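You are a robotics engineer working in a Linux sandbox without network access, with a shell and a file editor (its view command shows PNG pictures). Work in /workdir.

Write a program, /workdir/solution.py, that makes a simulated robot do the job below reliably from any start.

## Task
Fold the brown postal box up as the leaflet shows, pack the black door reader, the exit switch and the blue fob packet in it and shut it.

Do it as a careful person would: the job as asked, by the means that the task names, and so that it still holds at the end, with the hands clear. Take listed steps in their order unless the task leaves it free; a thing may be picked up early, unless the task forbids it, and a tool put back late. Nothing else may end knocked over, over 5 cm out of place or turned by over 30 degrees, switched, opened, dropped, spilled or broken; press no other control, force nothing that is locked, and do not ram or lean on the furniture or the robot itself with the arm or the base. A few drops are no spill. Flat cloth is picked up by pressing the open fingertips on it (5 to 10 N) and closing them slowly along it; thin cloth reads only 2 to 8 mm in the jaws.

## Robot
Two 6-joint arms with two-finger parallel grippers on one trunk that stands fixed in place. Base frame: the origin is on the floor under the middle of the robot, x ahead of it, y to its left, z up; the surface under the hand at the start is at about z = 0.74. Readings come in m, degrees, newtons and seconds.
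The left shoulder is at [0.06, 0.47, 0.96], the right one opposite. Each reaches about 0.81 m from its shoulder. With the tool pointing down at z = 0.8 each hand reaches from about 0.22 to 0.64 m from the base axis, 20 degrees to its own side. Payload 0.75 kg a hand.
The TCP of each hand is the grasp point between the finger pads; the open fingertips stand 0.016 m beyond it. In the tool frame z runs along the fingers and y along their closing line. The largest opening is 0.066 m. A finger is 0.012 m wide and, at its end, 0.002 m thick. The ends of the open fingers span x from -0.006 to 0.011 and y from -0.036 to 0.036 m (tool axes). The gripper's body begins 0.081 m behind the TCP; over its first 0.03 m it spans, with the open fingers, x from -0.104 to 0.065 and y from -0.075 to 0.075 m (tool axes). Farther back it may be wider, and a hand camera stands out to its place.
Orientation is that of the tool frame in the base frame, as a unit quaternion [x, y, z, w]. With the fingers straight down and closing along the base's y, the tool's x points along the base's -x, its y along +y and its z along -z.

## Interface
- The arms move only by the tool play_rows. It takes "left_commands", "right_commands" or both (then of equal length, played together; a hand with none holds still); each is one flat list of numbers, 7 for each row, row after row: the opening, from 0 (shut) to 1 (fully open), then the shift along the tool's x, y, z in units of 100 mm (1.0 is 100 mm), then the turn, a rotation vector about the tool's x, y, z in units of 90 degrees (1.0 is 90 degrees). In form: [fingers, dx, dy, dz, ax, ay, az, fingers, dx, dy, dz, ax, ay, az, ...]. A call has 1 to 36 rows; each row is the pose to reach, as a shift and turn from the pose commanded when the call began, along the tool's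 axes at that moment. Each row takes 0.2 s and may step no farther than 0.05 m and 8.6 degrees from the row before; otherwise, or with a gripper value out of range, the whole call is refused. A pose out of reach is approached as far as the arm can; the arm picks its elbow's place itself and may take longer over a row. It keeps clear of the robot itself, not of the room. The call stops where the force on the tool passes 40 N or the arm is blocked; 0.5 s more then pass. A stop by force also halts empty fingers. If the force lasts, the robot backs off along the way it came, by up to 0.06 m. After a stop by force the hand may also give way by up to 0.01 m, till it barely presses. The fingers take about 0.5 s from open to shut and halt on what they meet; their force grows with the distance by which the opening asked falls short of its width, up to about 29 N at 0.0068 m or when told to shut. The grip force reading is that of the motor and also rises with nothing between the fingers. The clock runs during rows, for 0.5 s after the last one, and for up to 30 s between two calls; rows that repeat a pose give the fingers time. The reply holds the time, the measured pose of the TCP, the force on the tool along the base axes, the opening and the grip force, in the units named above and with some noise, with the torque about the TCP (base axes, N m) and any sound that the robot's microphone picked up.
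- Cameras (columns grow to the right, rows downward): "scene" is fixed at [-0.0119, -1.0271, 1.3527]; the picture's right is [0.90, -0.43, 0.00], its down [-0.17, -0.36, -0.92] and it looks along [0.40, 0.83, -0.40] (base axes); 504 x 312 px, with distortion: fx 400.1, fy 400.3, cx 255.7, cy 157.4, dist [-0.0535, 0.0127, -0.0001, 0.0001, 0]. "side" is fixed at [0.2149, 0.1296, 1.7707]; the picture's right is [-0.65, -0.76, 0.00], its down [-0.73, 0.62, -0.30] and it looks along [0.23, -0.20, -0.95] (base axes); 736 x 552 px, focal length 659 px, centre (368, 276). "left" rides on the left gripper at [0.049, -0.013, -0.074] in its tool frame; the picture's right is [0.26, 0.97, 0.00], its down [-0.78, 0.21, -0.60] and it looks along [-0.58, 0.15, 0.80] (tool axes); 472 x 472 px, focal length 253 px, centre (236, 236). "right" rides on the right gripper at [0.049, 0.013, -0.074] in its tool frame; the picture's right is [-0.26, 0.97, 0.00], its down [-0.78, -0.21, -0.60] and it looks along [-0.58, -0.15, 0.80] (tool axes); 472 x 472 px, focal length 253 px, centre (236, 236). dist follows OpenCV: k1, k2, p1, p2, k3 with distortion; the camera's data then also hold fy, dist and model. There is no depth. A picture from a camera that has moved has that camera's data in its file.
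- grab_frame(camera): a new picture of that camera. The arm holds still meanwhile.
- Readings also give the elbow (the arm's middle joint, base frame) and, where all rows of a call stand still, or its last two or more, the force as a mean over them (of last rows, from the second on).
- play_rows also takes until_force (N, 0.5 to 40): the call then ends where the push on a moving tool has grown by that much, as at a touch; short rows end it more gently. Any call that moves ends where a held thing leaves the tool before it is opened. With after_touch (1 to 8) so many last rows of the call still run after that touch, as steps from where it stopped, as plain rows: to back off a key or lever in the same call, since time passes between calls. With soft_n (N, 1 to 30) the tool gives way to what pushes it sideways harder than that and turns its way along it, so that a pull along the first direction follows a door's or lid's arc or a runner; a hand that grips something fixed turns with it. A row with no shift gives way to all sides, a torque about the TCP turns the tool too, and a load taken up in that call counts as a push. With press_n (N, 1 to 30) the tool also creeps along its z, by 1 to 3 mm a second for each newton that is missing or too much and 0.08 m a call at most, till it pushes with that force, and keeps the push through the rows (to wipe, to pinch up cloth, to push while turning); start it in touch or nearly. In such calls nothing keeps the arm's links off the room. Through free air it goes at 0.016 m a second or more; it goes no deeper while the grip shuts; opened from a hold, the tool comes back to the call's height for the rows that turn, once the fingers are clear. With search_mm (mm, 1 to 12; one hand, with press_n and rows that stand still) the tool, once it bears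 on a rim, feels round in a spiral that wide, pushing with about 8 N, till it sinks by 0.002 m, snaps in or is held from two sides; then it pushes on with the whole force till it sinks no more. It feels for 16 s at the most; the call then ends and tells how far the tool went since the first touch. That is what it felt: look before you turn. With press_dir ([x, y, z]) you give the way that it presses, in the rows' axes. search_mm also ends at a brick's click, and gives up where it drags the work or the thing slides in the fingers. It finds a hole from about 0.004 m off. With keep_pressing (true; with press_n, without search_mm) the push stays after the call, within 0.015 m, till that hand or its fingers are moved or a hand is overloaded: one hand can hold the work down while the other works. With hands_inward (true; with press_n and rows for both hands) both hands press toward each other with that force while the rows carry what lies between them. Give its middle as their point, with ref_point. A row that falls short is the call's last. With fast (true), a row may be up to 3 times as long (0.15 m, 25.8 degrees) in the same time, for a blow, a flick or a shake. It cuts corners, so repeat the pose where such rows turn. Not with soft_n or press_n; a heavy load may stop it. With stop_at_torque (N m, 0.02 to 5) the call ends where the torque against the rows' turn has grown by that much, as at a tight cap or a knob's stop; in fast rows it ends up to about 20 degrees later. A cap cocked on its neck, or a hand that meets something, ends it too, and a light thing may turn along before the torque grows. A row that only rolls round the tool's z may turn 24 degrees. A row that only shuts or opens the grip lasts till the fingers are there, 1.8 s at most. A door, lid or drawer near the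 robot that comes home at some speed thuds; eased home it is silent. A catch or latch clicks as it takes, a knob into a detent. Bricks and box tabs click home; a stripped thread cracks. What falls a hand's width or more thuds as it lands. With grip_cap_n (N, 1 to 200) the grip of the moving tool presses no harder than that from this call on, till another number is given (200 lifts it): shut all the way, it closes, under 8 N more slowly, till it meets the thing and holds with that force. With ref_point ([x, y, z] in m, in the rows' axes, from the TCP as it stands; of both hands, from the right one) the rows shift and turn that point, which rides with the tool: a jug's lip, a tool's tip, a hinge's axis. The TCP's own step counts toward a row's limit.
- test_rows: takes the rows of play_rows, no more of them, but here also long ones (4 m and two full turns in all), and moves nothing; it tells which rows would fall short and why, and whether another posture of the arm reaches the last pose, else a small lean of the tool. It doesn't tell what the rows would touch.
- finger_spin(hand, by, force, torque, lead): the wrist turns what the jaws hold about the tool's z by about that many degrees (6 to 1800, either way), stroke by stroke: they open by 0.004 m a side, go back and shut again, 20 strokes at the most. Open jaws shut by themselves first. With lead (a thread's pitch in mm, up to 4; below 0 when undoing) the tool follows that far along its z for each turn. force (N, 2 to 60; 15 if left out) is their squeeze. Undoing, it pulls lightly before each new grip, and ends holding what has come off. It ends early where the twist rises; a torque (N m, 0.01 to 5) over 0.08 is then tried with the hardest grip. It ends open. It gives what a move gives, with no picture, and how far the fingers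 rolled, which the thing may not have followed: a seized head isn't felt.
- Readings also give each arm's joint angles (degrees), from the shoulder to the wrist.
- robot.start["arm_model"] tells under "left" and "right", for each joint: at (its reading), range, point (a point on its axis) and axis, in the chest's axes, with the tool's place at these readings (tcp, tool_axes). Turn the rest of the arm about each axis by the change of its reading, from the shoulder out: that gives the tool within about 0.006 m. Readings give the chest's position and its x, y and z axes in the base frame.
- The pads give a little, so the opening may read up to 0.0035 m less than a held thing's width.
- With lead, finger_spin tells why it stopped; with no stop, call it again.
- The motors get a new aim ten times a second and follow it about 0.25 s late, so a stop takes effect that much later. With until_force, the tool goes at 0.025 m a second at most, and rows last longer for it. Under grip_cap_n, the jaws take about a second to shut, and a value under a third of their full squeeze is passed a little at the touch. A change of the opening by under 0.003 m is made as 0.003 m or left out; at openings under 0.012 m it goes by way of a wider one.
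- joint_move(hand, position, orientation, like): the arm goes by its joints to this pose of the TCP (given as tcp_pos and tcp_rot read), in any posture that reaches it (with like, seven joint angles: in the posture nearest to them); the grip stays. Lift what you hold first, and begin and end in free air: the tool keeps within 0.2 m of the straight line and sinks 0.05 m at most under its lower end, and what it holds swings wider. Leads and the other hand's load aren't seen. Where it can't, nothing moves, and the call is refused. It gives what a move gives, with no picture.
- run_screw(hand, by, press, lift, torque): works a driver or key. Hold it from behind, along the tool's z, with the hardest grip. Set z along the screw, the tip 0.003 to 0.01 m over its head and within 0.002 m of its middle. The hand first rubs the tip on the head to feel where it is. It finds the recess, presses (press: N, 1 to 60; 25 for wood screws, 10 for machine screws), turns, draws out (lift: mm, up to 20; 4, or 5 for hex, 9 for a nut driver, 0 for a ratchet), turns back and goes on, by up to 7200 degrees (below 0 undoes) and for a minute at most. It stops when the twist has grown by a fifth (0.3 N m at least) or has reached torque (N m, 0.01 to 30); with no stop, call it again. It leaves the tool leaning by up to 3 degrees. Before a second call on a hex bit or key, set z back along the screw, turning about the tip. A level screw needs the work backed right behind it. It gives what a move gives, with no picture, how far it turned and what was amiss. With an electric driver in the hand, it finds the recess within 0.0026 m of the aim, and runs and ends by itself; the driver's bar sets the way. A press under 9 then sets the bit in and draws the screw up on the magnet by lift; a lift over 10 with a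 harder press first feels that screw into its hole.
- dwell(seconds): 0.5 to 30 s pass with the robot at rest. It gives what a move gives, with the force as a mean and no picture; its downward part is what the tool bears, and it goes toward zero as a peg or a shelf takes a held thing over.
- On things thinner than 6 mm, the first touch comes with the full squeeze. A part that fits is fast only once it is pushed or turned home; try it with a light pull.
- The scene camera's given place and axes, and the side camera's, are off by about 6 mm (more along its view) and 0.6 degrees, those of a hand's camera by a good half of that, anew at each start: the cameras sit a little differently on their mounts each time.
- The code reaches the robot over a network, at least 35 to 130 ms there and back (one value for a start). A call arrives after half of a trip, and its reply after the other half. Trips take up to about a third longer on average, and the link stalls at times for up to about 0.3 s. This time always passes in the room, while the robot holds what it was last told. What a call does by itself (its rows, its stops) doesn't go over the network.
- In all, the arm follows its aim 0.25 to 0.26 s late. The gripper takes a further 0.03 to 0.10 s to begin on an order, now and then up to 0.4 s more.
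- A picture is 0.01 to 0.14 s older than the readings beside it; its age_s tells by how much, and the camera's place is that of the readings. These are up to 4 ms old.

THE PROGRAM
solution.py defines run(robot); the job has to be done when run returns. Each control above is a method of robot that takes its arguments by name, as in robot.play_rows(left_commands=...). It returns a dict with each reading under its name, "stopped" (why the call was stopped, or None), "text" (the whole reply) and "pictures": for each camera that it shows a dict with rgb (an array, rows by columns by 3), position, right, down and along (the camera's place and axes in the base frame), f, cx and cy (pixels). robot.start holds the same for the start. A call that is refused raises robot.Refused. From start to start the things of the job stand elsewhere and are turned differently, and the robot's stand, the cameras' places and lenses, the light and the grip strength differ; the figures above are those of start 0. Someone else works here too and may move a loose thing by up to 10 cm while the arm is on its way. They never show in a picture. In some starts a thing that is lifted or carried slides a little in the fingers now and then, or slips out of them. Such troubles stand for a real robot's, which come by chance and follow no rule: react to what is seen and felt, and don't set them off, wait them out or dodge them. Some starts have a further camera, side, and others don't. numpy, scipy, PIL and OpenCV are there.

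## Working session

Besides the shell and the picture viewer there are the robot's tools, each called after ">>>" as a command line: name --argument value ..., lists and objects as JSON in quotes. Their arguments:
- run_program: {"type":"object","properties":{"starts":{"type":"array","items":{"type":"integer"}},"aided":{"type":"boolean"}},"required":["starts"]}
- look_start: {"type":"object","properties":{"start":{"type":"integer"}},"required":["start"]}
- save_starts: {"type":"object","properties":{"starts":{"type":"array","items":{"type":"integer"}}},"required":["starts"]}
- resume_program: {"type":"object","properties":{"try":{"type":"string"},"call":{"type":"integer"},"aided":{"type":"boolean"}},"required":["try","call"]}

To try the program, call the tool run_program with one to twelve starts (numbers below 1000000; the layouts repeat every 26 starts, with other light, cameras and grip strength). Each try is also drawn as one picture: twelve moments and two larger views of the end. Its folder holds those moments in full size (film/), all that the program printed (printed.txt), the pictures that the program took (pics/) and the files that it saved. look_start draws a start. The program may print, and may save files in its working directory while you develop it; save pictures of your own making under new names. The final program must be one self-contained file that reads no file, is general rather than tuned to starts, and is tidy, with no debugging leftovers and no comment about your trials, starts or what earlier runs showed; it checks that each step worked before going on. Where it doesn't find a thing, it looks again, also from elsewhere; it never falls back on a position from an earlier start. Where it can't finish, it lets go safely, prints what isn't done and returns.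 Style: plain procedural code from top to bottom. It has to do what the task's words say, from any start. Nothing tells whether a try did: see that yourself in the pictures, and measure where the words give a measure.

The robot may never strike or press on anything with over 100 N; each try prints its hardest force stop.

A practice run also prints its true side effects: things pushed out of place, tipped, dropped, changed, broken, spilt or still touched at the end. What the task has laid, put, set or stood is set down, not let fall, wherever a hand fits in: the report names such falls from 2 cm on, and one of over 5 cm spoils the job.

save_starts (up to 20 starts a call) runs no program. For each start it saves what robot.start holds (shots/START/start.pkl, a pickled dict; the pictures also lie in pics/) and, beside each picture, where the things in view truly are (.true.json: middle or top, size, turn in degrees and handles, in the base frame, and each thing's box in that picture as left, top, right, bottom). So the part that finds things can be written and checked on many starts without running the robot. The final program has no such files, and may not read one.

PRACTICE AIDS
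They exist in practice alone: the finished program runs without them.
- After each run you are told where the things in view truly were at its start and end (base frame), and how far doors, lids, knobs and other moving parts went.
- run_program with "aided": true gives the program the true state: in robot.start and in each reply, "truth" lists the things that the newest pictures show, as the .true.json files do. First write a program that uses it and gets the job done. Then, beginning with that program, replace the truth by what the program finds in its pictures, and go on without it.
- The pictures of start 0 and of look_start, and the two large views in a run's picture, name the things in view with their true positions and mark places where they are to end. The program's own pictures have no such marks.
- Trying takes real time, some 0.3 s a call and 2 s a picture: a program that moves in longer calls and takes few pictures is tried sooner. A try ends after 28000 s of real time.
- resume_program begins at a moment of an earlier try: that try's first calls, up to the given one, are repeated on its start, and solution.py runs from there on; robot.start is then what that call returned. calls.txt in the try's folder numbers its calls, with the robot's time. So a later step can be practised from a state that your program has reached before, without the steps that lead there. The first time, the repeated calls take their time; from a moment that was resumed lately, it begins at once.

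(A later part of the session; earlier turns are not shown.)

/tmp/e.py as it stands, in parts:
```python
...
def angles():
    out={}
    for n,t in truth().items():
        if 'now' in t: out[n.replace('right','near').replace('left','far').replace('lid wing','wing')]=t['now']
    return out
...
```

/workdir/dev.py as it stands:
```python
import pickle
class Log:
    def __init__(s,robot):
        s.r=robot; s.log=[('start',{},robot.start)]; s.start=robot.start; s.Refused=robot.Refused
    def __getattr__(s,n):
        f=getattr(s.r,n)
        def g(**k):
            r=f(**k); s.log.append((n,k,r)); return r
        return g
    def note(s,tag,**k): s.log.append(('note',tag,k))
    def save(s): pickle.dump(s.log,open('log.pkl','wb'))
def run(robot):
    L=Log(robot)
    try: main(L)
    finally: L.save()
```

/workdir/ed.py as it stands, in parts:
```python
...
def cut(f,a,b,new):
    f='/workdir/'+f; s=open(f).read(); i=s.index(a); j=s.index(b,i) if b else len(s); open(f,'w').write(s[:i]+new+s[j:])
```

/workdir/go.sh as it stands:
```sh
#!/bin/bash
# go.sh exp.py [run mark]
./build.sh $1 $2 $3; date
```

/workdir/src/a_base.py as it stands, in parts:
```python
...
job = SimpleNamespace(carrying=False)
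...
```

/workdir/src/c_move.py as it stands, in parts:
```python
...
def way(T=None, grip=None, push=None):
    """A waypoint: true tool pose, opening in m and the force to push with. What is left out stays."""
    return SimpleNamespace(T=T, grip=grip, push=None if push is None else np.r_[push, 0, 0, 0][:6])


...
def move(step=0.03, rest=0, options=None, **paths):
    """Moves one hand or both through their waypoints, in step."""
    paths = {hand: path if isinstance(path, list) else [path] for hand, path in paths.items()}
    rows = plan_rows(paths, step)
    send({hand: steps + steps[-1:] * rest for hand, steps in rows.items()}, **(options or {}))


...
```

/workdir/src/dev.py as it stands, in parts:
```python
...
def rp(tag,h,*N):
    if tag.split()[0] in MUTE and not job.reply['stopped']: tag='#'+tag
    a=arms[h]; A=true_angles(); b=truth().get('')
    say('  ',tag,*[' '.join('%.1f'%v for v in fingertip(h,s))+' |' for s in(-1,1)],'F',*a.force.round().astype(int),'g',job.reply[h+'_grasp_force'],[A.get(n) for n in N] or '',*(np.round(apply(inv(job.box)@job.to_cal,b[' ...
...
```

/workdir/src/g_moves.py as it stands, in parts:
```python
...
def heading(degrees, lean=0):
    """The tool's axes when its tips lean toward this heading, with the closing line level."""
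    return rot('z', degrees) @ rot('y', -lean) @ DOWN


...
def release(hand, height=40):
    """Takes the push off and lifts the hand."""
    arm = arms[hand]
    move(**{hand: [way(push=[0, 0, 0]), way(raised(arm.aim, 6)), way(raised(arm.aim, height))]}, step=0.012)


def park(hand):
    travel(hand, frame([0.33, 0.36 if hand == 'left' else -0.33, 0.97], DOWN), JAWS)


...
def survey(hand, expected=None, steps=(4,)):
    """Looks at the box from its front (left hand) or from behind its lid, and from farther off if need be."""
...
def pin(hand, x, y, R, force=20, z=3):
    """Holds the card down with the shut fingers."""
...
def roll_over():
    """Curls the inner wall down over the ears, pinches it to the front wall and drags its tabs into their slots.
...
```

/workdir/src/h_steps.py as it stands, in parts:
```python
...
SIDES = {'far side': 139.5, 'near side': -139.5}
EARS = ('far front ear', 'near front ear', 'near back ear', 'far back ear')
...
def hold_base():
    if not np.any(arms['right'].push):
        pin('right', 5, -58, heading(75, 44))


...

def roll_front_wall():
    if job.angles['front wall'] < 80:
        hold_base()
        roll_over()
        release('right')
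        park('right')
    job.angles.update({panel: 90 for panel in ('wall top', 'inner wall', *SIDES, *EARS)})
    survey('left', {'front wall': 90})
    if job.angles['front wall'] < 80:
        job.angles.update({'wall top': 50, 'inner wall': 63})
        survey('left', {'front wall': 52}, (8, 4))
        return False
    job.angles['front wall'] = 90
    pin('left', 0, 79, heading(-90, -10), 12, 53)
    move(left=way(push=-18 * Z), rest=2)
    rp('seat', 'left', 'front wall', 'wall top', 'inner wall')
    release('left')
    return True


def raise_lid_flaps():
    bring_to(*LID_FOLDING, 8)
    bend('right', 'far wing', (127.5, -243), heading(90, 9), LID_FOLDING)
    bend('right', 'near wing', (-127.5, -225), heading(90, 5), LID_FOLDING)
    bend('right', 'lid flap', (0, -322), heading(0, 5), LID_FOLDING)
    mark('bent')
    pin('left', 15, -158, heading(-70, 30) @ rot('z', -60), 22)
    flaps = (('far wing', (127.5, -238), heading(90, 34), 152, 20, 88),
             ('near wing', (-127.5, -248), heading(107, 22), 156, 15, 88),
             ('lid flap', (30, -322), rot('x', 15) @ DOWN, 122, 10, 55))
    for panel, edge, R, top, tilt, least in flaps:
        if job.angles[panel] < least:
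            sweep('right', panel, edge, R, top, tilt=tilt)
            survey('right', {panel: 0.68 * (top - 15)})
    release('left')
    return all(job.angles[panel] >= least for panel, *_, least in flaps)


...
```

```bash
cd /workdir && cat src/dev.py build.sh x3.py all.py tf.py
```

```text
import pickle, time
np.set_printoptions(precision=1,suppress=True,linewidth=170)
class Log:
    def __init__(s,robot):
        s.r=robot; s.log=[('start',{},robot.start)]; s.start=robot.start; s.Refused=robot.Refused; s.n=globals().get('N0',0)
    def __getattr__(s,n):
        f=getattr(s.r,n)
        def g(**k):
            r=f(**k); s.n+=1; s.log.append((n,k,r if n=='grab_frame' else {a:b for a,b in r.items() if a!='pictures'})); s.last=r; watch(r); return r
        return g
    def note(s,tag,**k): s.log.append(('note',tag,k))
    def save(s): pickle.dump(s.log,open('log.pkl','wb'))
def short(n): return n.replace('brown postal box','').strip().replace('right','near').replace('left','far').replace('lid wing','wing').replace('black ','').replace('blue ','')
def abbr(n): return ''.join(w[0] for w in n.split())
def truth(r=None): return {short(t['name']):t for t in (r or getattr(job.robot,'last',job.reply)).get('truth',[])}
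OUT=[]; MUTE=set(); SEEN={}; HELP=False
def say(*a):
    OUT.append(f'[{job.robot.n}] '+' '.join(str(x) for x in a))
def watch(r):
    if r.get('stopped') and 'left the tool' not in r['stopped']: say('STOP',r['stopped'][:110])
    if r.get('heard'): say('heard',r['heard'])
    for n,t in truth(r).items():
        if n in GOODS or n in('','order board'):
            c=np.array(t['centre'])
            if n in SEEN and np.linalg.norm(c-SEEN[n])>0.025 and min(np.linalg.norm(c-a.pose[:3,3]) for a in arms.values())>0.04 and not job.carrying and not getattr(job,'sliding',0): say('JUMP',n or 'box',(SEEN[n]*1000).round(),(c*1000).round(),t.get('yaw'),t.get('tilt'))
            SEEN[n]=c
def snapshot(): return pickle.dumps(({k:v for k,v in vars(job).items() if k not in('robot','reply','shots')},arms))
def mark(tag):
    job.robot.note('mark',name=tag,n=job.robot.n,state=snapshot()); say('MARK',tag,'t=%d'%job.reply['clock'])
def restore(robot):
    import base64
    j,a=pickle.loads(base64.b64decode(STATE)); vars(job).update(j); arms.update(a); job.reply=robot.start
def hand_spheres(hand,w):
    S=[(3-0.07*d,s*(w*500+1+0.21*d),17-d,5+0.27*d) for s in(-1,1) for d in (4,12,22,35,50,68,84)]
    S+=[(0,42,-90,30),(0,-42,-90,30),(0,0,-100,36),(0,0,-135,33),(0,0,-170,33),(0,0,-205,36),(-82,0,-105,30),(-45,0,-115,22),(52,-13 if hand=='left' else 13,-80,19)]
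    return np.array(S)*MM
def arm_spheres(hand,q,w):
    a=arms[hand]; T=np.eye(4); P=[]
    for j in range(6):
        P.append(apply(T,a.points[j])); T=T@hinge(a.points[j],a.axes[j],q[j]-a.at[j])
    S=hand_spheres(hand,w); S[:,:3]=apply(T@a.tool,S[:,:3])
    return np.vstack([S,[[*(P[2]+(P[4]-P[2])*t),0.033] for t in np.linspace(0,0.9,7)]])
def gap():
    A,B=[arm_spheres(h,arms[h].q+arms[h].offsets,arms[h].grip*JAWS) for h in HANDS]
    return round(1000*(np.linalg.norm(A[:,None,:3]-B[None,:,:3],axis=2)-A[:,None,3]-B[None,:,3]).min())
def true_angles(r=None): return {n:t['now'] for n,t in truth(r).items() if 'now' in t and n in PANELS}
def true_box(r=None):
    P,Q=[],[]; A={**job.angles,**true_angles(r)}; F=folded(A)
    for n,t in truth(r).items():
        if n=='': P.append([0,0]); Q.append(t['centre'][:2])
        if n in('front wall','back wall','near side','far side','lid','lid flap','wall top','inner wall'):
            P.append(apply(F[n],np.array([*PANELS[n][1],1.5])*MM)[:2]); Q.append(t['pivot'][:2])
    if len(P)<3: return None
    P,Q=np.array(P,float),np.array(Q,float)
    p,q=P-P.mean(0),Q-Q.mean(0); yaw=np.arctan2((p[:,0]*q[:,1]-p[:,1]*q[:,0]).sum(),(p*q).sum())
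    return standing(*(Q.mean(0)-rot('z',np.degrees(yaw))[:2,:2]@P.mean(0)),yaw)
def rp(tag,h,*N):
    if tag.split()[0] in MUTE and not job.reply['stopped']: tag='#'+tag
    a=arms[h]; A=true_angles(); b=truth().get('')
    say('  ',tag,*[' '.join('%.1f'%v for v in fingertip(h,s))+' |' for s in(-1,1)],'F',*a.force.round().astype(int),'g',job.reply[h+'_grasp_force'],[A.get(n) for n in N] or '',*(np.round(apply(inv(job.box)@job.to_cal,b['centre'])*1000).astype(int) if b and hasattr(job,'to_cal') else ''),('gap',gap()) if gap()<15 else '','ASTRAY' if a.astray else '')
CAL=[]
def rp_cal(hand,seen,fitted,error): CAL.append(f'{seen}/{fitted}/{error:.1f}')
def rp_packed(name,found):
    t=truth().get(name); b=true_box()
    say('packed',name,'seen',None if found is None else (place_of(inv(job.box)@found)*[1000,1000,57.3]).round(),'true',t and b is not None and (apply(inv(b),t['centre'])*1000).round(),t and (t['yaw'],t['tilt']))
_calibrate,_survey,_fit_box,_find_good,_bring_to=calibrate,survey,fit_box,find_good,bring_to
def calibrate(count):
    CAL.clear(); ok=_calibrate(count); b=true_box()
    if b is not None: job.to_cal=job.box@inv(b)
    say('cal',*CAL,place_of(job.box)*[1000,1000,57.3],'off',b is not None and (place_of(job.box)-place_of(b))*[1000,1000,57.3]); return ok
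def bring_to(*a):
    job.sliding=1; _bring_to(*a); job.sliding=0
def fit_box(shots,expected,steps):
    job.robot.note('fit_box',state=snapshot(),shots=[{**vars(s),'rgb':s.rgb.astype(np.float16),'light':None} for s in shots],expected=expected,steps=steps,truth=job.robot.last.get('truth'),n=job.robot.n)
    place,angles,agrees=_fit_box(shots,expected,steps); b=true_box()
    if not hasattr(job,'to_cal') or CAL_BUSY(): return place,angles,agrees
    A=true_angles(); off=(place_of(place)-place_of(job.to_cal@b))*[1000,1000,57.3] if b is not None else np.zeros(3)
    bad={n:v for n,v in A.items() if abs(angles[n]-v)>4}
    say('see',shots[0].hand[0],(place_of(place)*[1000,1000,57.3]).round().astype(int),'err',off,*[f'{abbr(n)}={angles[n]:.0f}'+(f'({A[n]:.0f})' if n in A else '') for n in angles if n in expected or n in bad],'q %d %.2f'%job.quality,'' if agrees else 'DISAGREES',('gap',gap()) if gap()<15 else '')
    if HELP and b is not None:
        if np.abs(off*[1,1,2.5]).max()>4 or not agrees: place,agrees=job.to_cal@b,True; say('HELPED')
        angles={**angles,**{n:v for n,v in bad.items() if abs(angles[n]-v)>7}}
    return place,angles,agrees
def CAL_BUSY():
    import sys; return sys._getframe(2).f_code.co_name!='survey'
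def find_good(shot,name,near,within):
    job.robot.note('find_good',state=snapshot(),shot={**vars(shot),'rgb':shot.rgb.astype(np.float16),'light':None},name=name,near=near,within=within,truth=job.robot.last.get('truth'),n=job.robot.n)
    T=_find_good(shot,name,near,within); t=truth().get(name)
    say('good',abbr(name),None if T is None else (T[:3,3]*1000).round(),'err',t and T is not None and ((T[:3,3]-apply(job.to_cal,t['centre'])+[0,0,.009])*1000).round(),t and T is not None and round((np.degrees(place_of(T)[2])-t['yaw']+90)%180-90),'q %.2f'%job.quality[0])
    return T
def steps_from(first,last=99):
    for i,(name,step) in list(enumerate(STEPS))[first:last+1]:
        for _ in range(4):
            if attempt(step): break
            say('AGAIN',name)
        else: let_go(); raise Trouble(name)
        mark('s%d'%i)
def print(*a): say('PRINT',*a)
def run(robot):
    L=Log(robot); job.robot=L
    try:
        if 'STATE' in globals(): restore(L)
        else: begin(L)
        main(L)
    except Exception:
        import traceback; say(traceback.format_exc()[-500:])
    finally:
        L.save(); open('out.txt','w').write('\n'.join(OUT)+'\n')
#!/bin/bash
# build.sh exp.py [run_dir mark]
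cd /workdir
cat src/[a-z]_*.py > solution.py
if [ -n "$2" ]; then python3 - "$2" "$3" >> solution.py <<'PY'
import pickle,sys,base64
L=pickle.load(open(sys.argv[1]+'/log.pkl','rb'))
m=[r for n,k,r in L if n=='note' and k=='mark' and r['name']==sys.argv[2]][-1]
print('STATE =',repr(base64.b64encode(m['state']).decode())); print('N0 =',m['n']); print('resume call',m['n'],file=sys.stderr)
PY
fi
cat src/dev.py $1 >> solution.py
python3 -m py_compile solution.py
def main(robot):
    hold_base(); say(roll_over())
    wait(1); rp('end','left','front wall','wall top','inner wall')
def main(robot):
    MUTE.update(['press','squeeze','lifted','forked','swept','firm'])
    steps_from(0)
# python3 tf.py 059_start57 a b hand names... : fingertips in the true box frame, call by call
exec(open('lib.py').read())
d=glob.glob(f'runs/{sys.argv[1]}*')[0]; a,b=int(sys.argv[2]),int(sys.argv[3]); h={'l':'left','r':'right'}[sys.argv[4]]; names=sys.argv[5:]
L=pickle.load(open(d+'/log.pkl','rb')); src=open(d+'/solution.py').read()
n=int(src.split('\nN0 = ')[1].split()[0]) if '\nN0 = ' in src else 0
st=[r for k,t,r in L if k=='note' and 'state' in r]
job.reply=L[0][2]
r=([r for r in st if r['n']<=a] or st)[-1]; j,A=pickle.loads(r['state']); vars(job).update(j); arms.update(A)
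for k,arg,r in L[1:]:
    if k=='note': continue
    n+=1
    if a<=n<=b and k!='grab_frame':
        take_readings(r); B,_,TT=truth_of(r)
        if B is not None: job.box=B
        T={ab(k):t for k,t in TT.items()}
        print(n,k[:2],*[' '.join('%.1f'%v for v in fingertip(h,s))+' |' for s in(-1,1)],'F',*arms[h].force.round().astype(int),'g',r[h+'_grasp_force'],[T.get(x,{}).get('now',T.get(x,{}).get('centre')) for x in names],(place_of(job.box)*[1000,1000,57.3]).round(),(r.get('stopped') or '')[:40])
```

```bash
cd /workdir && ./go.sh x3.py runs/060_start57 s3
```

```text
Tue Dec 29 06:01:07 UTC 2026resume call 211
```

>>> resume_program --try "060_start57" --call 211 --aided true

```text
start 57: the program ran to its end; ended at 485 s after 11 calls; force stops 0; side effects: kitbox is still touched; picture: runs/062_start57/film.png
truly, at the start (base frame, m): brown postal box middle [0.35, 0.15, 0.741], turned -180.0 degrees; black door reader middle [0.241, -0.305, 0.757], turned 81.0 degrees; brown postal box inside top [0.35, 0.148, 0.743], turned -180.0 degrees; exit switch middle [0.325, -0.318, 0.757], turned 81.0 degrees; blue fob packet middle [0.407, -0.33, 0.756], turned 81.0 degrees; order board middle [0.33, -0.318, 0.744], turned 81.0 degrees; brown postal box back wall middle [0.35, 0.044, 0.741], turned to -0.0 degrees (shut 90.0, open 0.0); brown postal box lid flap middle [0.35, -0.153, 0.741], turned to 0.0 degrees (shut 90.0, open 0.0); brown postal box lid middle [0.35, -0.057, 0.741], turned to 0.0 degrees (shut 90.0, open 0.0); brown postal box left back ear middle [0.465, 0.044, 0.741], turned to 0.0 degrees (shut 90.0, open 0.0); brown postal box right back ear middle [0.235, 0.044, 0.741], turned to 0.0 degrees (shut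 90.0, open 0.0); brown postal box left lid wing middle [0.455, -0.06, 0.741], turned to 0.0 degrees (shut 90.0, open 0.0); brown postal box right lid wing middle [0.245, -0.06, 0.741], turned to 0.0 degrees (shut 90.0, open 0.0); brown postal box left side middle [0.466, 0.15, 0.741], turned to 0.0 degrees (shut 90.0, open 0.0); brown postal box right side middle [0.234, 0.15, 0.741], turned to 0.0 degrees (shut 90.0, open 0.0); brown postal box front wall middle [0.35, 0.255, 0.741], turned to -0.0 degrees (shut 90.0, open 0.0)
truly, at the end (base frame, m): brown postal box middle [0.402, 0.198, 0.741], turned -179.0 degrees; black door reader middle [0.241, -0.305, 0.757], turned 81.0 degrees; brown postal box inside top [0.402, 0.196, 0.743], turned -179.0 degrees; exit switch middle [0.325, -0.318, 0.757], turned 81.0 degrees; blue fob packet middle [0.407, -0.33, 0.756], turned 81.0 degrees; brown postal box wall top middle [0.4, 0.276, 0.79], turned to 79.8 degrees (shut 90.0, open 0.0); brown postal box back wall middle [0.404, 0.092, 0.742], turned to 0.0 degrees (shut 90.0, open 0.0); brown postal box left back ear middle [0.468, 0.12, 0.765], turned to 89.3 degrees (shut 90.0, open 0.0); brown postal box inner wall middle [0.4, 0.272, 0.767], turned to 99.2 degrees (shut 90.0, open 0.0); brown postal box front wall middle [0.4, 0.279, 0.766], turned to 89.5 degrees (shut 90.0, open 0.0); brown postal box right back ear middle [0.339, 0.118, 0.765], turned to 91.1 degrees (shut 90.0, open 0.0); brown postal box left front ear middle [0.462, 0.277, 0.765], turned to 89.6 degrees (shut 90.0, open 0.0); brown postal box right front ear middle [0.338, 0.275, 0.765], turned to 89.6 degrees (shut 90.0, open 0.0); brown postal box left side middle [0.493, 0.2, 0.766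], turned to 90.2 degrees (shut 90.0, open 0.0); brown postal box right side middle [0.31, 0.196, 0.766], turned to 90.2 degrees (shut 90.0, open 0.0); brown postal box lid middle [0.406, -0.009, 0.742], turned to -0.0 degrees (shut 90.0, open 0.0)
truly, parts that move: brown postal box back wall turns from 90 (shut) to 0 (open) degrees: -0 at the start, -0.6 to 0.3 on the way, 0 at the end; brown postal box lid flap turns from 90 (shut) to 0 (open) degrees: 0 at the start, 0 to 0.1 on the way, 0.1 at the end; brown postal box lid turns from 90 (shut) to 0 (open) degrees: 0 at the start, -0.1 to 0.7 on the way, -0 at the end; brown postal box left back ear turns from 90 (shut) to 0 (open) degrees: 0 at the start, -71.5 to 151.8 on the way, 89.3 at the end; brown postal box right back ear turns from 90 (shut) to 0 (open) degrees: 0 at the start, -68 to 154.9 on the way, 91.1 at the end; brown postal box left lid wing turns from 90 (shut) to 0 (open) degrees: 0 at the start, 0 to 0.1 on the way, 0.1 at the end; brown postal box right lid wing turns from 90 (shut) to 0 (open) degrees: 0 at the start, 0 to 0.1 on the way, 0.1 at the end; brown postal box left side turns from 90 (shut) to 0 (open) degrees: 0 at the start, 0 to 158.6 on the way, 90.2 at the end
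```

```bash
cd /workdir && cat runs/062*/out.txt
```

```text
[214]    roll -6.6 57.8 41.5 | -6.2 82.2 27.4 | F -3 4 11 g 3.1 [90.6, 76.0, 45.3, 87.8, 87.8, 94.1] -1 0 1  
[215]    roll -6.9 48.1 21.3 | -6.5 83.4 16.4 | F -3 4 7 g 2.4 [90.6, 92.9, 43.5, 89.7, 89.7, 92.6] -1 0 1  
[216]    roll -5.8 63.2 13.0 | -5.5 84.8 14.4 | F -2 0 8 g 19.7 [88.7, 91.5, 69.6, 90.2, 90.2, 89.5] -1 0 1  
[217]    roll -5.1 74.3 13.8 | -5.0 83.6 13.8 | F -8 5 19 g 24.2 [89.9, 69.5, 109.0, 90.2, 90.2, 89.6] -1 -1 1  
[218]    roll -5.0 74.3 13.6 | -4.9 83.6 13.6 | F -8 4 17 g 12.7 [89.9, 69.5, 109.2, 90.2, 90.2, 89.6] -1 -1 1  
[219] heard click, click
[219]    roll -5.0 74.8 4.3 | -4.9 83.8 4.4 | F 2 -1 16 g 12.2 [89.9, 80.1, 100.3, 90.2, 90.2, 89.6] -1 -1 1  
[220]    roll -5.2 69.1 4.2 | -5.0 89.2 4.3 | F 0 0 0 g 0.1 [89.5, 79.8, 99.2, 90.2, 90.2, 89.6] -1 -1 1  
[221] True
[222]    end -6.2 68.9 76.0 | -5.9 89.0 76.1 | F 0 0 -2 g 0.0 [89.5, 79.8, 99.2] 0 0 1  
```

```bash
cd /workdir && ls runs | tail -4 && grep -n -E 'see|held|roll' runs/060_start52/out.txt | head -50 | cut -c1-200; ./go.sh x3.py runs/060_start52 s3
```

```text
060_start62
060_start67
061_start55
062_start57
2:[27] see l [405 206  -1] err [ 0.3  1.7 -0. ] q 267 0.98  
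3:[36] see l [392 207  -1] err [0.1 1.6 0. ] q 267 1.00  
12:[84] see l [403 207  -1] err [-0.2  0.3 -0.1] q 298 0.97  
19:[102] see l [394 204  -1] err [ 0.6  0.7 -0.1] q 342 0.99  
25:[120]    held -10.1 34.1 13.9 | 55.9 32.6 14.5 | F 8 0 13 g 0.2 [159.9] -2 0 1  
26:[124] see l [392 206   0] err [0.9 1.4 0. ] fs=96(94) ffe=-43(-41) fbe=-35(-41) q 174 0.99  
32:[136]    held -54.7 38.1 15.6 | 11.3 39.2 15.1 | F -2 0 9 g 0.0 [158.3] 3 -2 1  
33:[140] see l [393 205  -1] err [-0.5  0.4 -0.1] ns=95(94) nfe=-38(-40) nbe=-35(-40) q 292 0.92  
36:[149]    held 77.9 38.3 22.0 | 73.2 40.0 21.9 | F -4 4 2 g 4.8 [152.1, 84.3] 2 0 2  
37:[154] see l [396 206  -1] err [ 0.4 -0.1  0.1] fs=89 ffe=90(90) q 288 0.99  
39:[161]    held -80.8 51.2 22.9 | -76.2 52.8 22.9 | F 2 0 0 g 4.1 [151.4, 84.9] 0 0 2  
40:[166] see l [396 207  -1] err [-0.2  0.1  0. ] ns=89 nfe=90(89) q 320 0.93  
42:[172]    held -76.4 -50.0 22.2 | -81.4 -48.3 22.2 | F 4 -4 0 g 3.1 [153.1, 83.3] 0 -1 2  
43:[177] see l [395 207  -1] err [-0.3  0.3 -0. ] ns=86 nbe=90(90) q 342 0.94  
45:[184]    held 73.0 -41.0 21.8 | 78.0 -39.2 21.8 | F -4 1 1 g 3.9 [150.8, 83.8] 2 0 4  
46:[189] see l [398 206  -1] err [-0.2 -0.1  0. ] fs=88 fbe=90(89) q 239 0.99  
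54:[206] see l [399 202  -2] err [ 0.  -0.1 -0. ] q 248 0.96  
56:[216]    held -0.2 2.1 80.5 | 0.2 68.0 80.8 | F -2 2 1 g 0.4 [89.6] 1 2 1 ('gap', 2) 
57:[220] see l [401 204  -2] err [0.6 0.1 0.1] fw=51(50) q 184 0.99  
59:[223]    roll -7.8 59.6 37.2 | -8.0 83.9 23.7 | F 1 2 4 g 2.2 [87.2, 67.9, 67.1, 88.0, 89.4] 0 0 1  
60:[224]    roll -4.9 48.2 10.7 | -4.9 84.2 11.1 | F -3 2 3 g 2.3 [86.9, 71.4, 73.3, 88.3, 89.3] 0 0 1  
61:[225]    roll -4.2 74.1 10.4 | -4.2 82.5 10.5 | F 2 -2 0 g 21.0 [90.0, 70.7, 109.4, 88.4, 89.6] 0 0 2  
66:[237] see l [401 203  -2] err [-0.3 -0.2 -0. ] fw=50(52) wt=90(41) iw=90(64) q 233 0.81  
67:[240] see l [402 204  -2] err [ 0.1  0.8 -0.1] fw=51(52) wt=50(41) q 294 1.00  
68:[240] AGAIN roll the front wall over
69:[246]    roll -10.8 62.4 37.6 | -11.2 86.8 24.2 | F 0 0 2 g 0.5 [85.0, 53.1, 85.4, 88.4, 89.2] 1 0 1  
70:[247]    roll -5.5 50.5 9.6 | -5.6 85.2 10.1 | F -3 2 3 g 1.7 [86.1, 53.6, 91.6, 88.8, 89.3] 1 0 1  
71:[248]    roll -7.9 54.2 7.7 | -7.7 86.6 7.9 | F 3 -6 -8 g 26.4 [85.5, 25.6, 113.7, 89.2, 89.3] -1 2 2  
76:[258] see l [403 207  -1] err [ 0.2 -4.1  0.5] fw=44(52) wt=90(32) iw=90(67) q 259 0.79  
77:[261] see l [403 211  -2] err [ 0.2  0.1 -0. ] fw=50(52) wt=50(32) q 242 0.84  
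78:[261] AGAIN roll the front wall over
79:[269]    roll -9.4 63.2 37.4 | -9.7 84.8 25.6 | F 0 1 5 g 1.5 [87.5, 54.8, 87.2, 90.0, 89.8] 0 0 1  
80:[270]    roll -5.5 50.1 9.6 | -5.5 85.3 10.1 | F -3 2 2 g 2.0 [85.0, 49.7, 92.0, 90.0, 89.3] 0 0 1  
81:[271]    roll -7.8 62.9 6.5 | -7.8 83.6 6.7 | F 3 -6 -2 g 27.8 [90.1, 30.9, 129.3, 90.0, 89.7] -2 0 4  
86:[281] see l [393 219  -9] err [ -2.8 -17.2   2.6] fw=11(52) wt=90(40) iw=90(77) bw=0(9) q 154 0.57 DISAGREES 
87:[284] see l [390 216 -12] err [ -5.1 -20.   -0.4] fw=7(52) wt=90(40) iw=90(77) bw=0(9) q 255 0.46 DISAGREES 
88:[287] see l [390 217 -12] err [ -5.2 -18.5  -0.7] fw=15(52) wt=90(40) iw=90(77) bw=0(9) q 290 0.47 DISAGREES 
89:[287] PRINT the box is not to be seen
90:[293] AGAIN roll the front wall over
91:[302]    roll -18.2 38.9 44.5 | -17.5 61.3 31.0 | F -4 -1 17 g 0.1 [45.0, 41.7, 82.8, 90.9, 89.7] -4 22 1  
92:[303]    roll -15.1 33.5 7.8 | -14.1 70.9 7.7 | F -2 1 1 g 0.2 [43.9, 41.0, 77.9, 90.9, 89.3] -4 22 1  
93:[304]    roll -13.3 64.5 7.7 | -13.3 64.5 7.7 | F 1 -2 -2 g 23.7 [43.7, 41.0, 76.9, 90.9, 89.3] -4 22 1  
95:[313] see l [398 226 -11] err [ -1.6 -10.2   1.7] fw=1(41) wt=90(39) iw=90(75) bw=0(9) q 196 0.66 DISAGREES 
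96:[316] see l [398 228 -13] err [-2.4 -7.5 -0. ] fw=17(41) wt=90(39) iw=90(75) bw=0(9) q 359 0.59 DISAGREES 
97:[319] see l [399 226 -11] err [ -1.3 -10.3   1.4] fw=8(41) wt=90(39) iw=90(75) bw=0(9) q 407 0.65 DISAGREES 
98:[319] PRINT the box is not to be seen
99:[325] AGAIN roll the front wall over
110:<run_path>.Trouble: roll the front wall over
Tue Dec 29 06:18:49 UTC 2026resume call 220
```

>>> resume_program --try "060_start52" --call 220 --aided true

```text
start 52: the program ran to its end; ended at 511 s after 10 calls; force stops 0; side effects: kitbox is still touched; picture: runs/063_start52/film.png
truly, at the start (base frame, m): brown postal box middle [0.5, 0.2, 0.741], turned -180.0 degrees; black door reader middle [0.563, -0.262, 0.757], turned -89.0 degrees; brown postal box inside top [0.5, 0.198, 0.743], turned -180.0 degrees; exit switch middle [0.478, -0.264, 0.757], turned -89.0 degrees; blue fob packet middle [0.395, -0.266, 0.756], turned -89.0 degrees; brown postal box right back ear middle [0.385, 0.094, 0.741], turned to 0.0 degrees (shut 90.0, open 0.0); brown postal box right lid wing middle [0.395, -0.01, 0.741], turned to 0.0 degrees (shut 90.0, open 0.0); brown postal box right side middle [0.384, 0.2, 0.741], turned to 0.0 degrees (shut 90.0, open 0.0); brown postal box lid flap middle [0.5, -0.103, 0.741], turned to 0.0 degrees (shut 90.0, open 0.0); brown postal box back wall middle [0.5, 0.094, 0.741], turned to -0.0 degrees (shut 90.0, open 0.0); order board middle [0.473, -0.264, 0.744], turned -89.0 degrees; brown postal box lid middle [0.5, -0.007, 0.741], turned to 0.0 degrees (shut 90.0, open 0.0); brown postal box right front ear middle [0.384, 0.307, 0.741], turned to -0.0 degrees (shut 90.0, open 0.0); brown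 postal box front wall middle [0.5, 0.305, 0.741], turned to -0.0 degrees (shut 90.0, open 0.0); brown postal box left back ear middle [0.615, 0.094, 0.741], turned to 0.0 degrees (shut 90.0, open 0.0); brown postal box left lid wing middle [0.605, -0.01, 0.741], turned to 0.0 degrees (shut 90.0, open 0.0)
truly, at the end (base frame, m): brown postal box middle [0.4, 0.202, 0.741], turned 178.0 degrees; black door reader middle [0.563, -0.262, 0.757], turned -89.0 degrees; brown postal box inside top [0.4, 0.2, 0.743], turned 178.0 degrees; exit switch middle [0.478, -0.264, 0.757], turned -89.0 degrees; blue fob packet middle [0.395, -0.266, 0.756], turned -89.0 degrees; brown postal box wall top middle [0.404, 0.28, 0.79], turned to 79.4 degrees (shut 90.0, open 0.0); brown postal box back wall middle [0.396, 0.096, 0.742], turned to 0.0 degrees (shut 90.0, open 0.0); brown postal box left back ear middle [0.461, 0.12, 0.765], turned to 88.9 degrees (shut 90.0, open 0.0); brown postal box inner wall middle [0.404, 0.276, 0.767], turned to 99.6 degrees (shut 90.0, open 0.0); brown postal box right back ear middle [0.333, 0.126, 0.765], turned to 90.2 degrees (shut 90.0, open 0.0); brown postal box front wall middle [0.404, 0.283, 0.766], turned to 89.5 degrees (shut 90.0, open 0.0); brown postal box left front ear middle [0.466, 0.277, 0.765], turned to 89.6 degrees (shut 90.0, open 0.0); brown postal box right front ear middle [0.341, 0.283, 0.766], turned to 89.6 degrees (shut 90.0, open 0.0); brown postal box left side middle [0.492, 0.198, 0.766], turned to 90.0 degrees (shut 90.0, open 0.0); brown postal box right side middle [0.309, 0.206, 0.766], turned to 90.0 degrees (shut 90.0, open 0.0); brown postal box lid middle [0.392, -0.004, 0.742], turned to -0.0 degrees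 (shut 90.0, open 0.0)
truly, parts that move: brown postal box right back ear turns from 90 (shut) to 0 (open) degrees: 0 at the start, -70.7 to 153.1 on the way, 90.2 at the end; brown postal box right lid wing turns from 90 (shut) to 0 (open) degrees: 0 at the start, 0 to 0 on the way, 0 at the end; brown postal box right side turns from 90 (shut) to 0 (open) degrees: 0 at the start, 0 to 158.3 on the way, 90 at the end; brown postal box lid flap turns from 90 (shut) to 0 (open) degrees: 0 at the start, 0 to 0.1 on the way, 0.1 at the end; brown postal box back wall turns from 90 (shut) to 0 (open) degrees: -0 at the start, -0.7 to 1.5 on the way, 0 at the end; brown postal box lid turns from 90 (shut) to 0 (open) degrees: 0 at the start, 0 to 0.5 on the way, -0 at the end; brown postal box right front ear turns from 90 (shut) to 0 (open) degrees: -0 at the start, -70.7 to 151.4 on the way, 89.6 at the end; brown postal box front wall turns from 90 (shut) to 0 (open) degrees: -0 at the start, -0.1 to 90.7 on the way, 89.5 at the end
```

```bash
cd /workdir && cat $(ls -d runs/* | tail -1)/out.txt
```

```text
[222]    roll -7.0 58.5 43.1 | -7.1 82.9 29.2 | F -2 4 12 g 3.4 [90.7, 66.8, 53.5, 86.7, 86.7, 94.4] 0 0 1  
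[223]    roll -4.7 46.6 22.6 | -4.4 82.9 17.7 | F -1 4 6 g 4.0 [90.1, 83.9, 51.7, 88.7, 88.7, 92.1] 0 0 1  
[224]    roll -3.1 67.0 14.6 | -3.1 83.1 15.7 | F -5 3 10 g 23.6 [90.5, 73.3, 95.4, 90.1, 90.0, 90.0] 0 0 1  
[225]    roll -2.7 74.2 14.4 | -2.6 82.5 14.4 | F -5 3 14 g 31.0 [90.0, 71.0, 109.2, 90.0, 90.0, 89.6] 0 0 1  
[226]    roll -2.6 74.1 14.2 | -2.6 82.6 14.2 | F -6 4 13 g 14.8 [89.9, 72.5, 107.7, 90.0, 90.0, 89.6] 0 0 1  
[227] heard click, click
[227]    roll -3.0 74.1 5.7 | -2.9 83.1 5.8 | F 1 0 16 g 13.2 [90.0, 80.1, 100.4, 90.0, 90.0, 89.6] 0 0 1  
[228]    roll -4.3 68.5 5.1 | -4.3 88.8 5.3 | F 1 -1 -1 g 0.1 [89.5, 79.4, 99.6, 90.0, 90.0, 89.6] 0 0 1  
[229] True
[230]    end -6.2 69.1 78.7 | -6.2 89.4 78.7 | F 0 1 -1 g 0.0 [89.5, 79.4, 99.6] 0 0 1  
```

```bash
cd /workdir && cat ed.py && python3 - <<'EOF'
from ed import *
cut('src/h_steps.py', "def roll_front_wall():", "def raise_lid_flaps():", '''def roll_front_wall():
    if job.angles['front wall'] < 80:
        hold_base()
        clicked = roll_over()
        release('right')
        park('right')
        job.angles.update({panel: 90 for panel in (*SIDES, *EARS)})
        job.angles.update({'wall top': 80, 'inner wall': 100} if clicked else {'wall top': 45, 'inner wall': 60})
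        survey('left', {'front wall': 90 if clicked else 52}, (4,) if clicked else (8, 4))
    if job.angles['front wall'] < 80:
        job.angles.update({'wall top': 45, 'inner wall': 60})
        return False
    job.angles.update({'front wall': 90, 'wall top': 90, 'inner wall': 90})
    pin('left', 0, 79, heading(-90, -10), 12, 53)
    move(left=way(push=-18 * Z), rest=2)
    rp('seat', 'left', 'front wall', 'wall top', 'inner wall')
    release('left')
    return True


''')
EOF
sed -n '/^def roll_front_wall/,/^def raise_lid_flaps/p' src/h_steps.py
```

```text
def sub(f,old,new):
    f='/workdir/'+f; s=open(f).read(); assert s.count(old)==1,(f,old[:50],s.count(old)); open(f,'w').write(s.replace(old,new))
def cut(f,a,b,new):
    f='/workdir/'+f; s=open(f).read(); i=s.index(a); j=s.index(b,i) if b else len(s); open(f,'w').write(s[:i]+new+s[j:])
def roll_front_wall():
    if job.angles['front wall'] < 80:
        hold_base()
        clicked = roll_over()
        release('right')
        park('right')
        job.angles.update({panel: 90 for panel in (*SIDES, *EARS)})
        job.angles.update({'wall top': 80, 'inner wall': 100} if clicked else {'wall top': 45, 'inner wall': 60})
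        survey('left', {'front wall': 90 if clicked else 52}, (4,) if clicked else (8, 4))
    if job.angles['front wall'] < 80:
        job.angles.update({'wall top': 45, 'inner wall': 60})
        return False
    job.angles.update({'front wall': 90, 'wall top': 90, 'inner wall': 90})
    pin('left', 0, 79, heading(-90, -10), 12, 53)
    move(left=way(push=-18 * Z), rest=2)
    rp('seat', 'left', 'front wall', 'wall top', 'inner wall')
    release('left')
    return True


def raise_lid_flaps():
```

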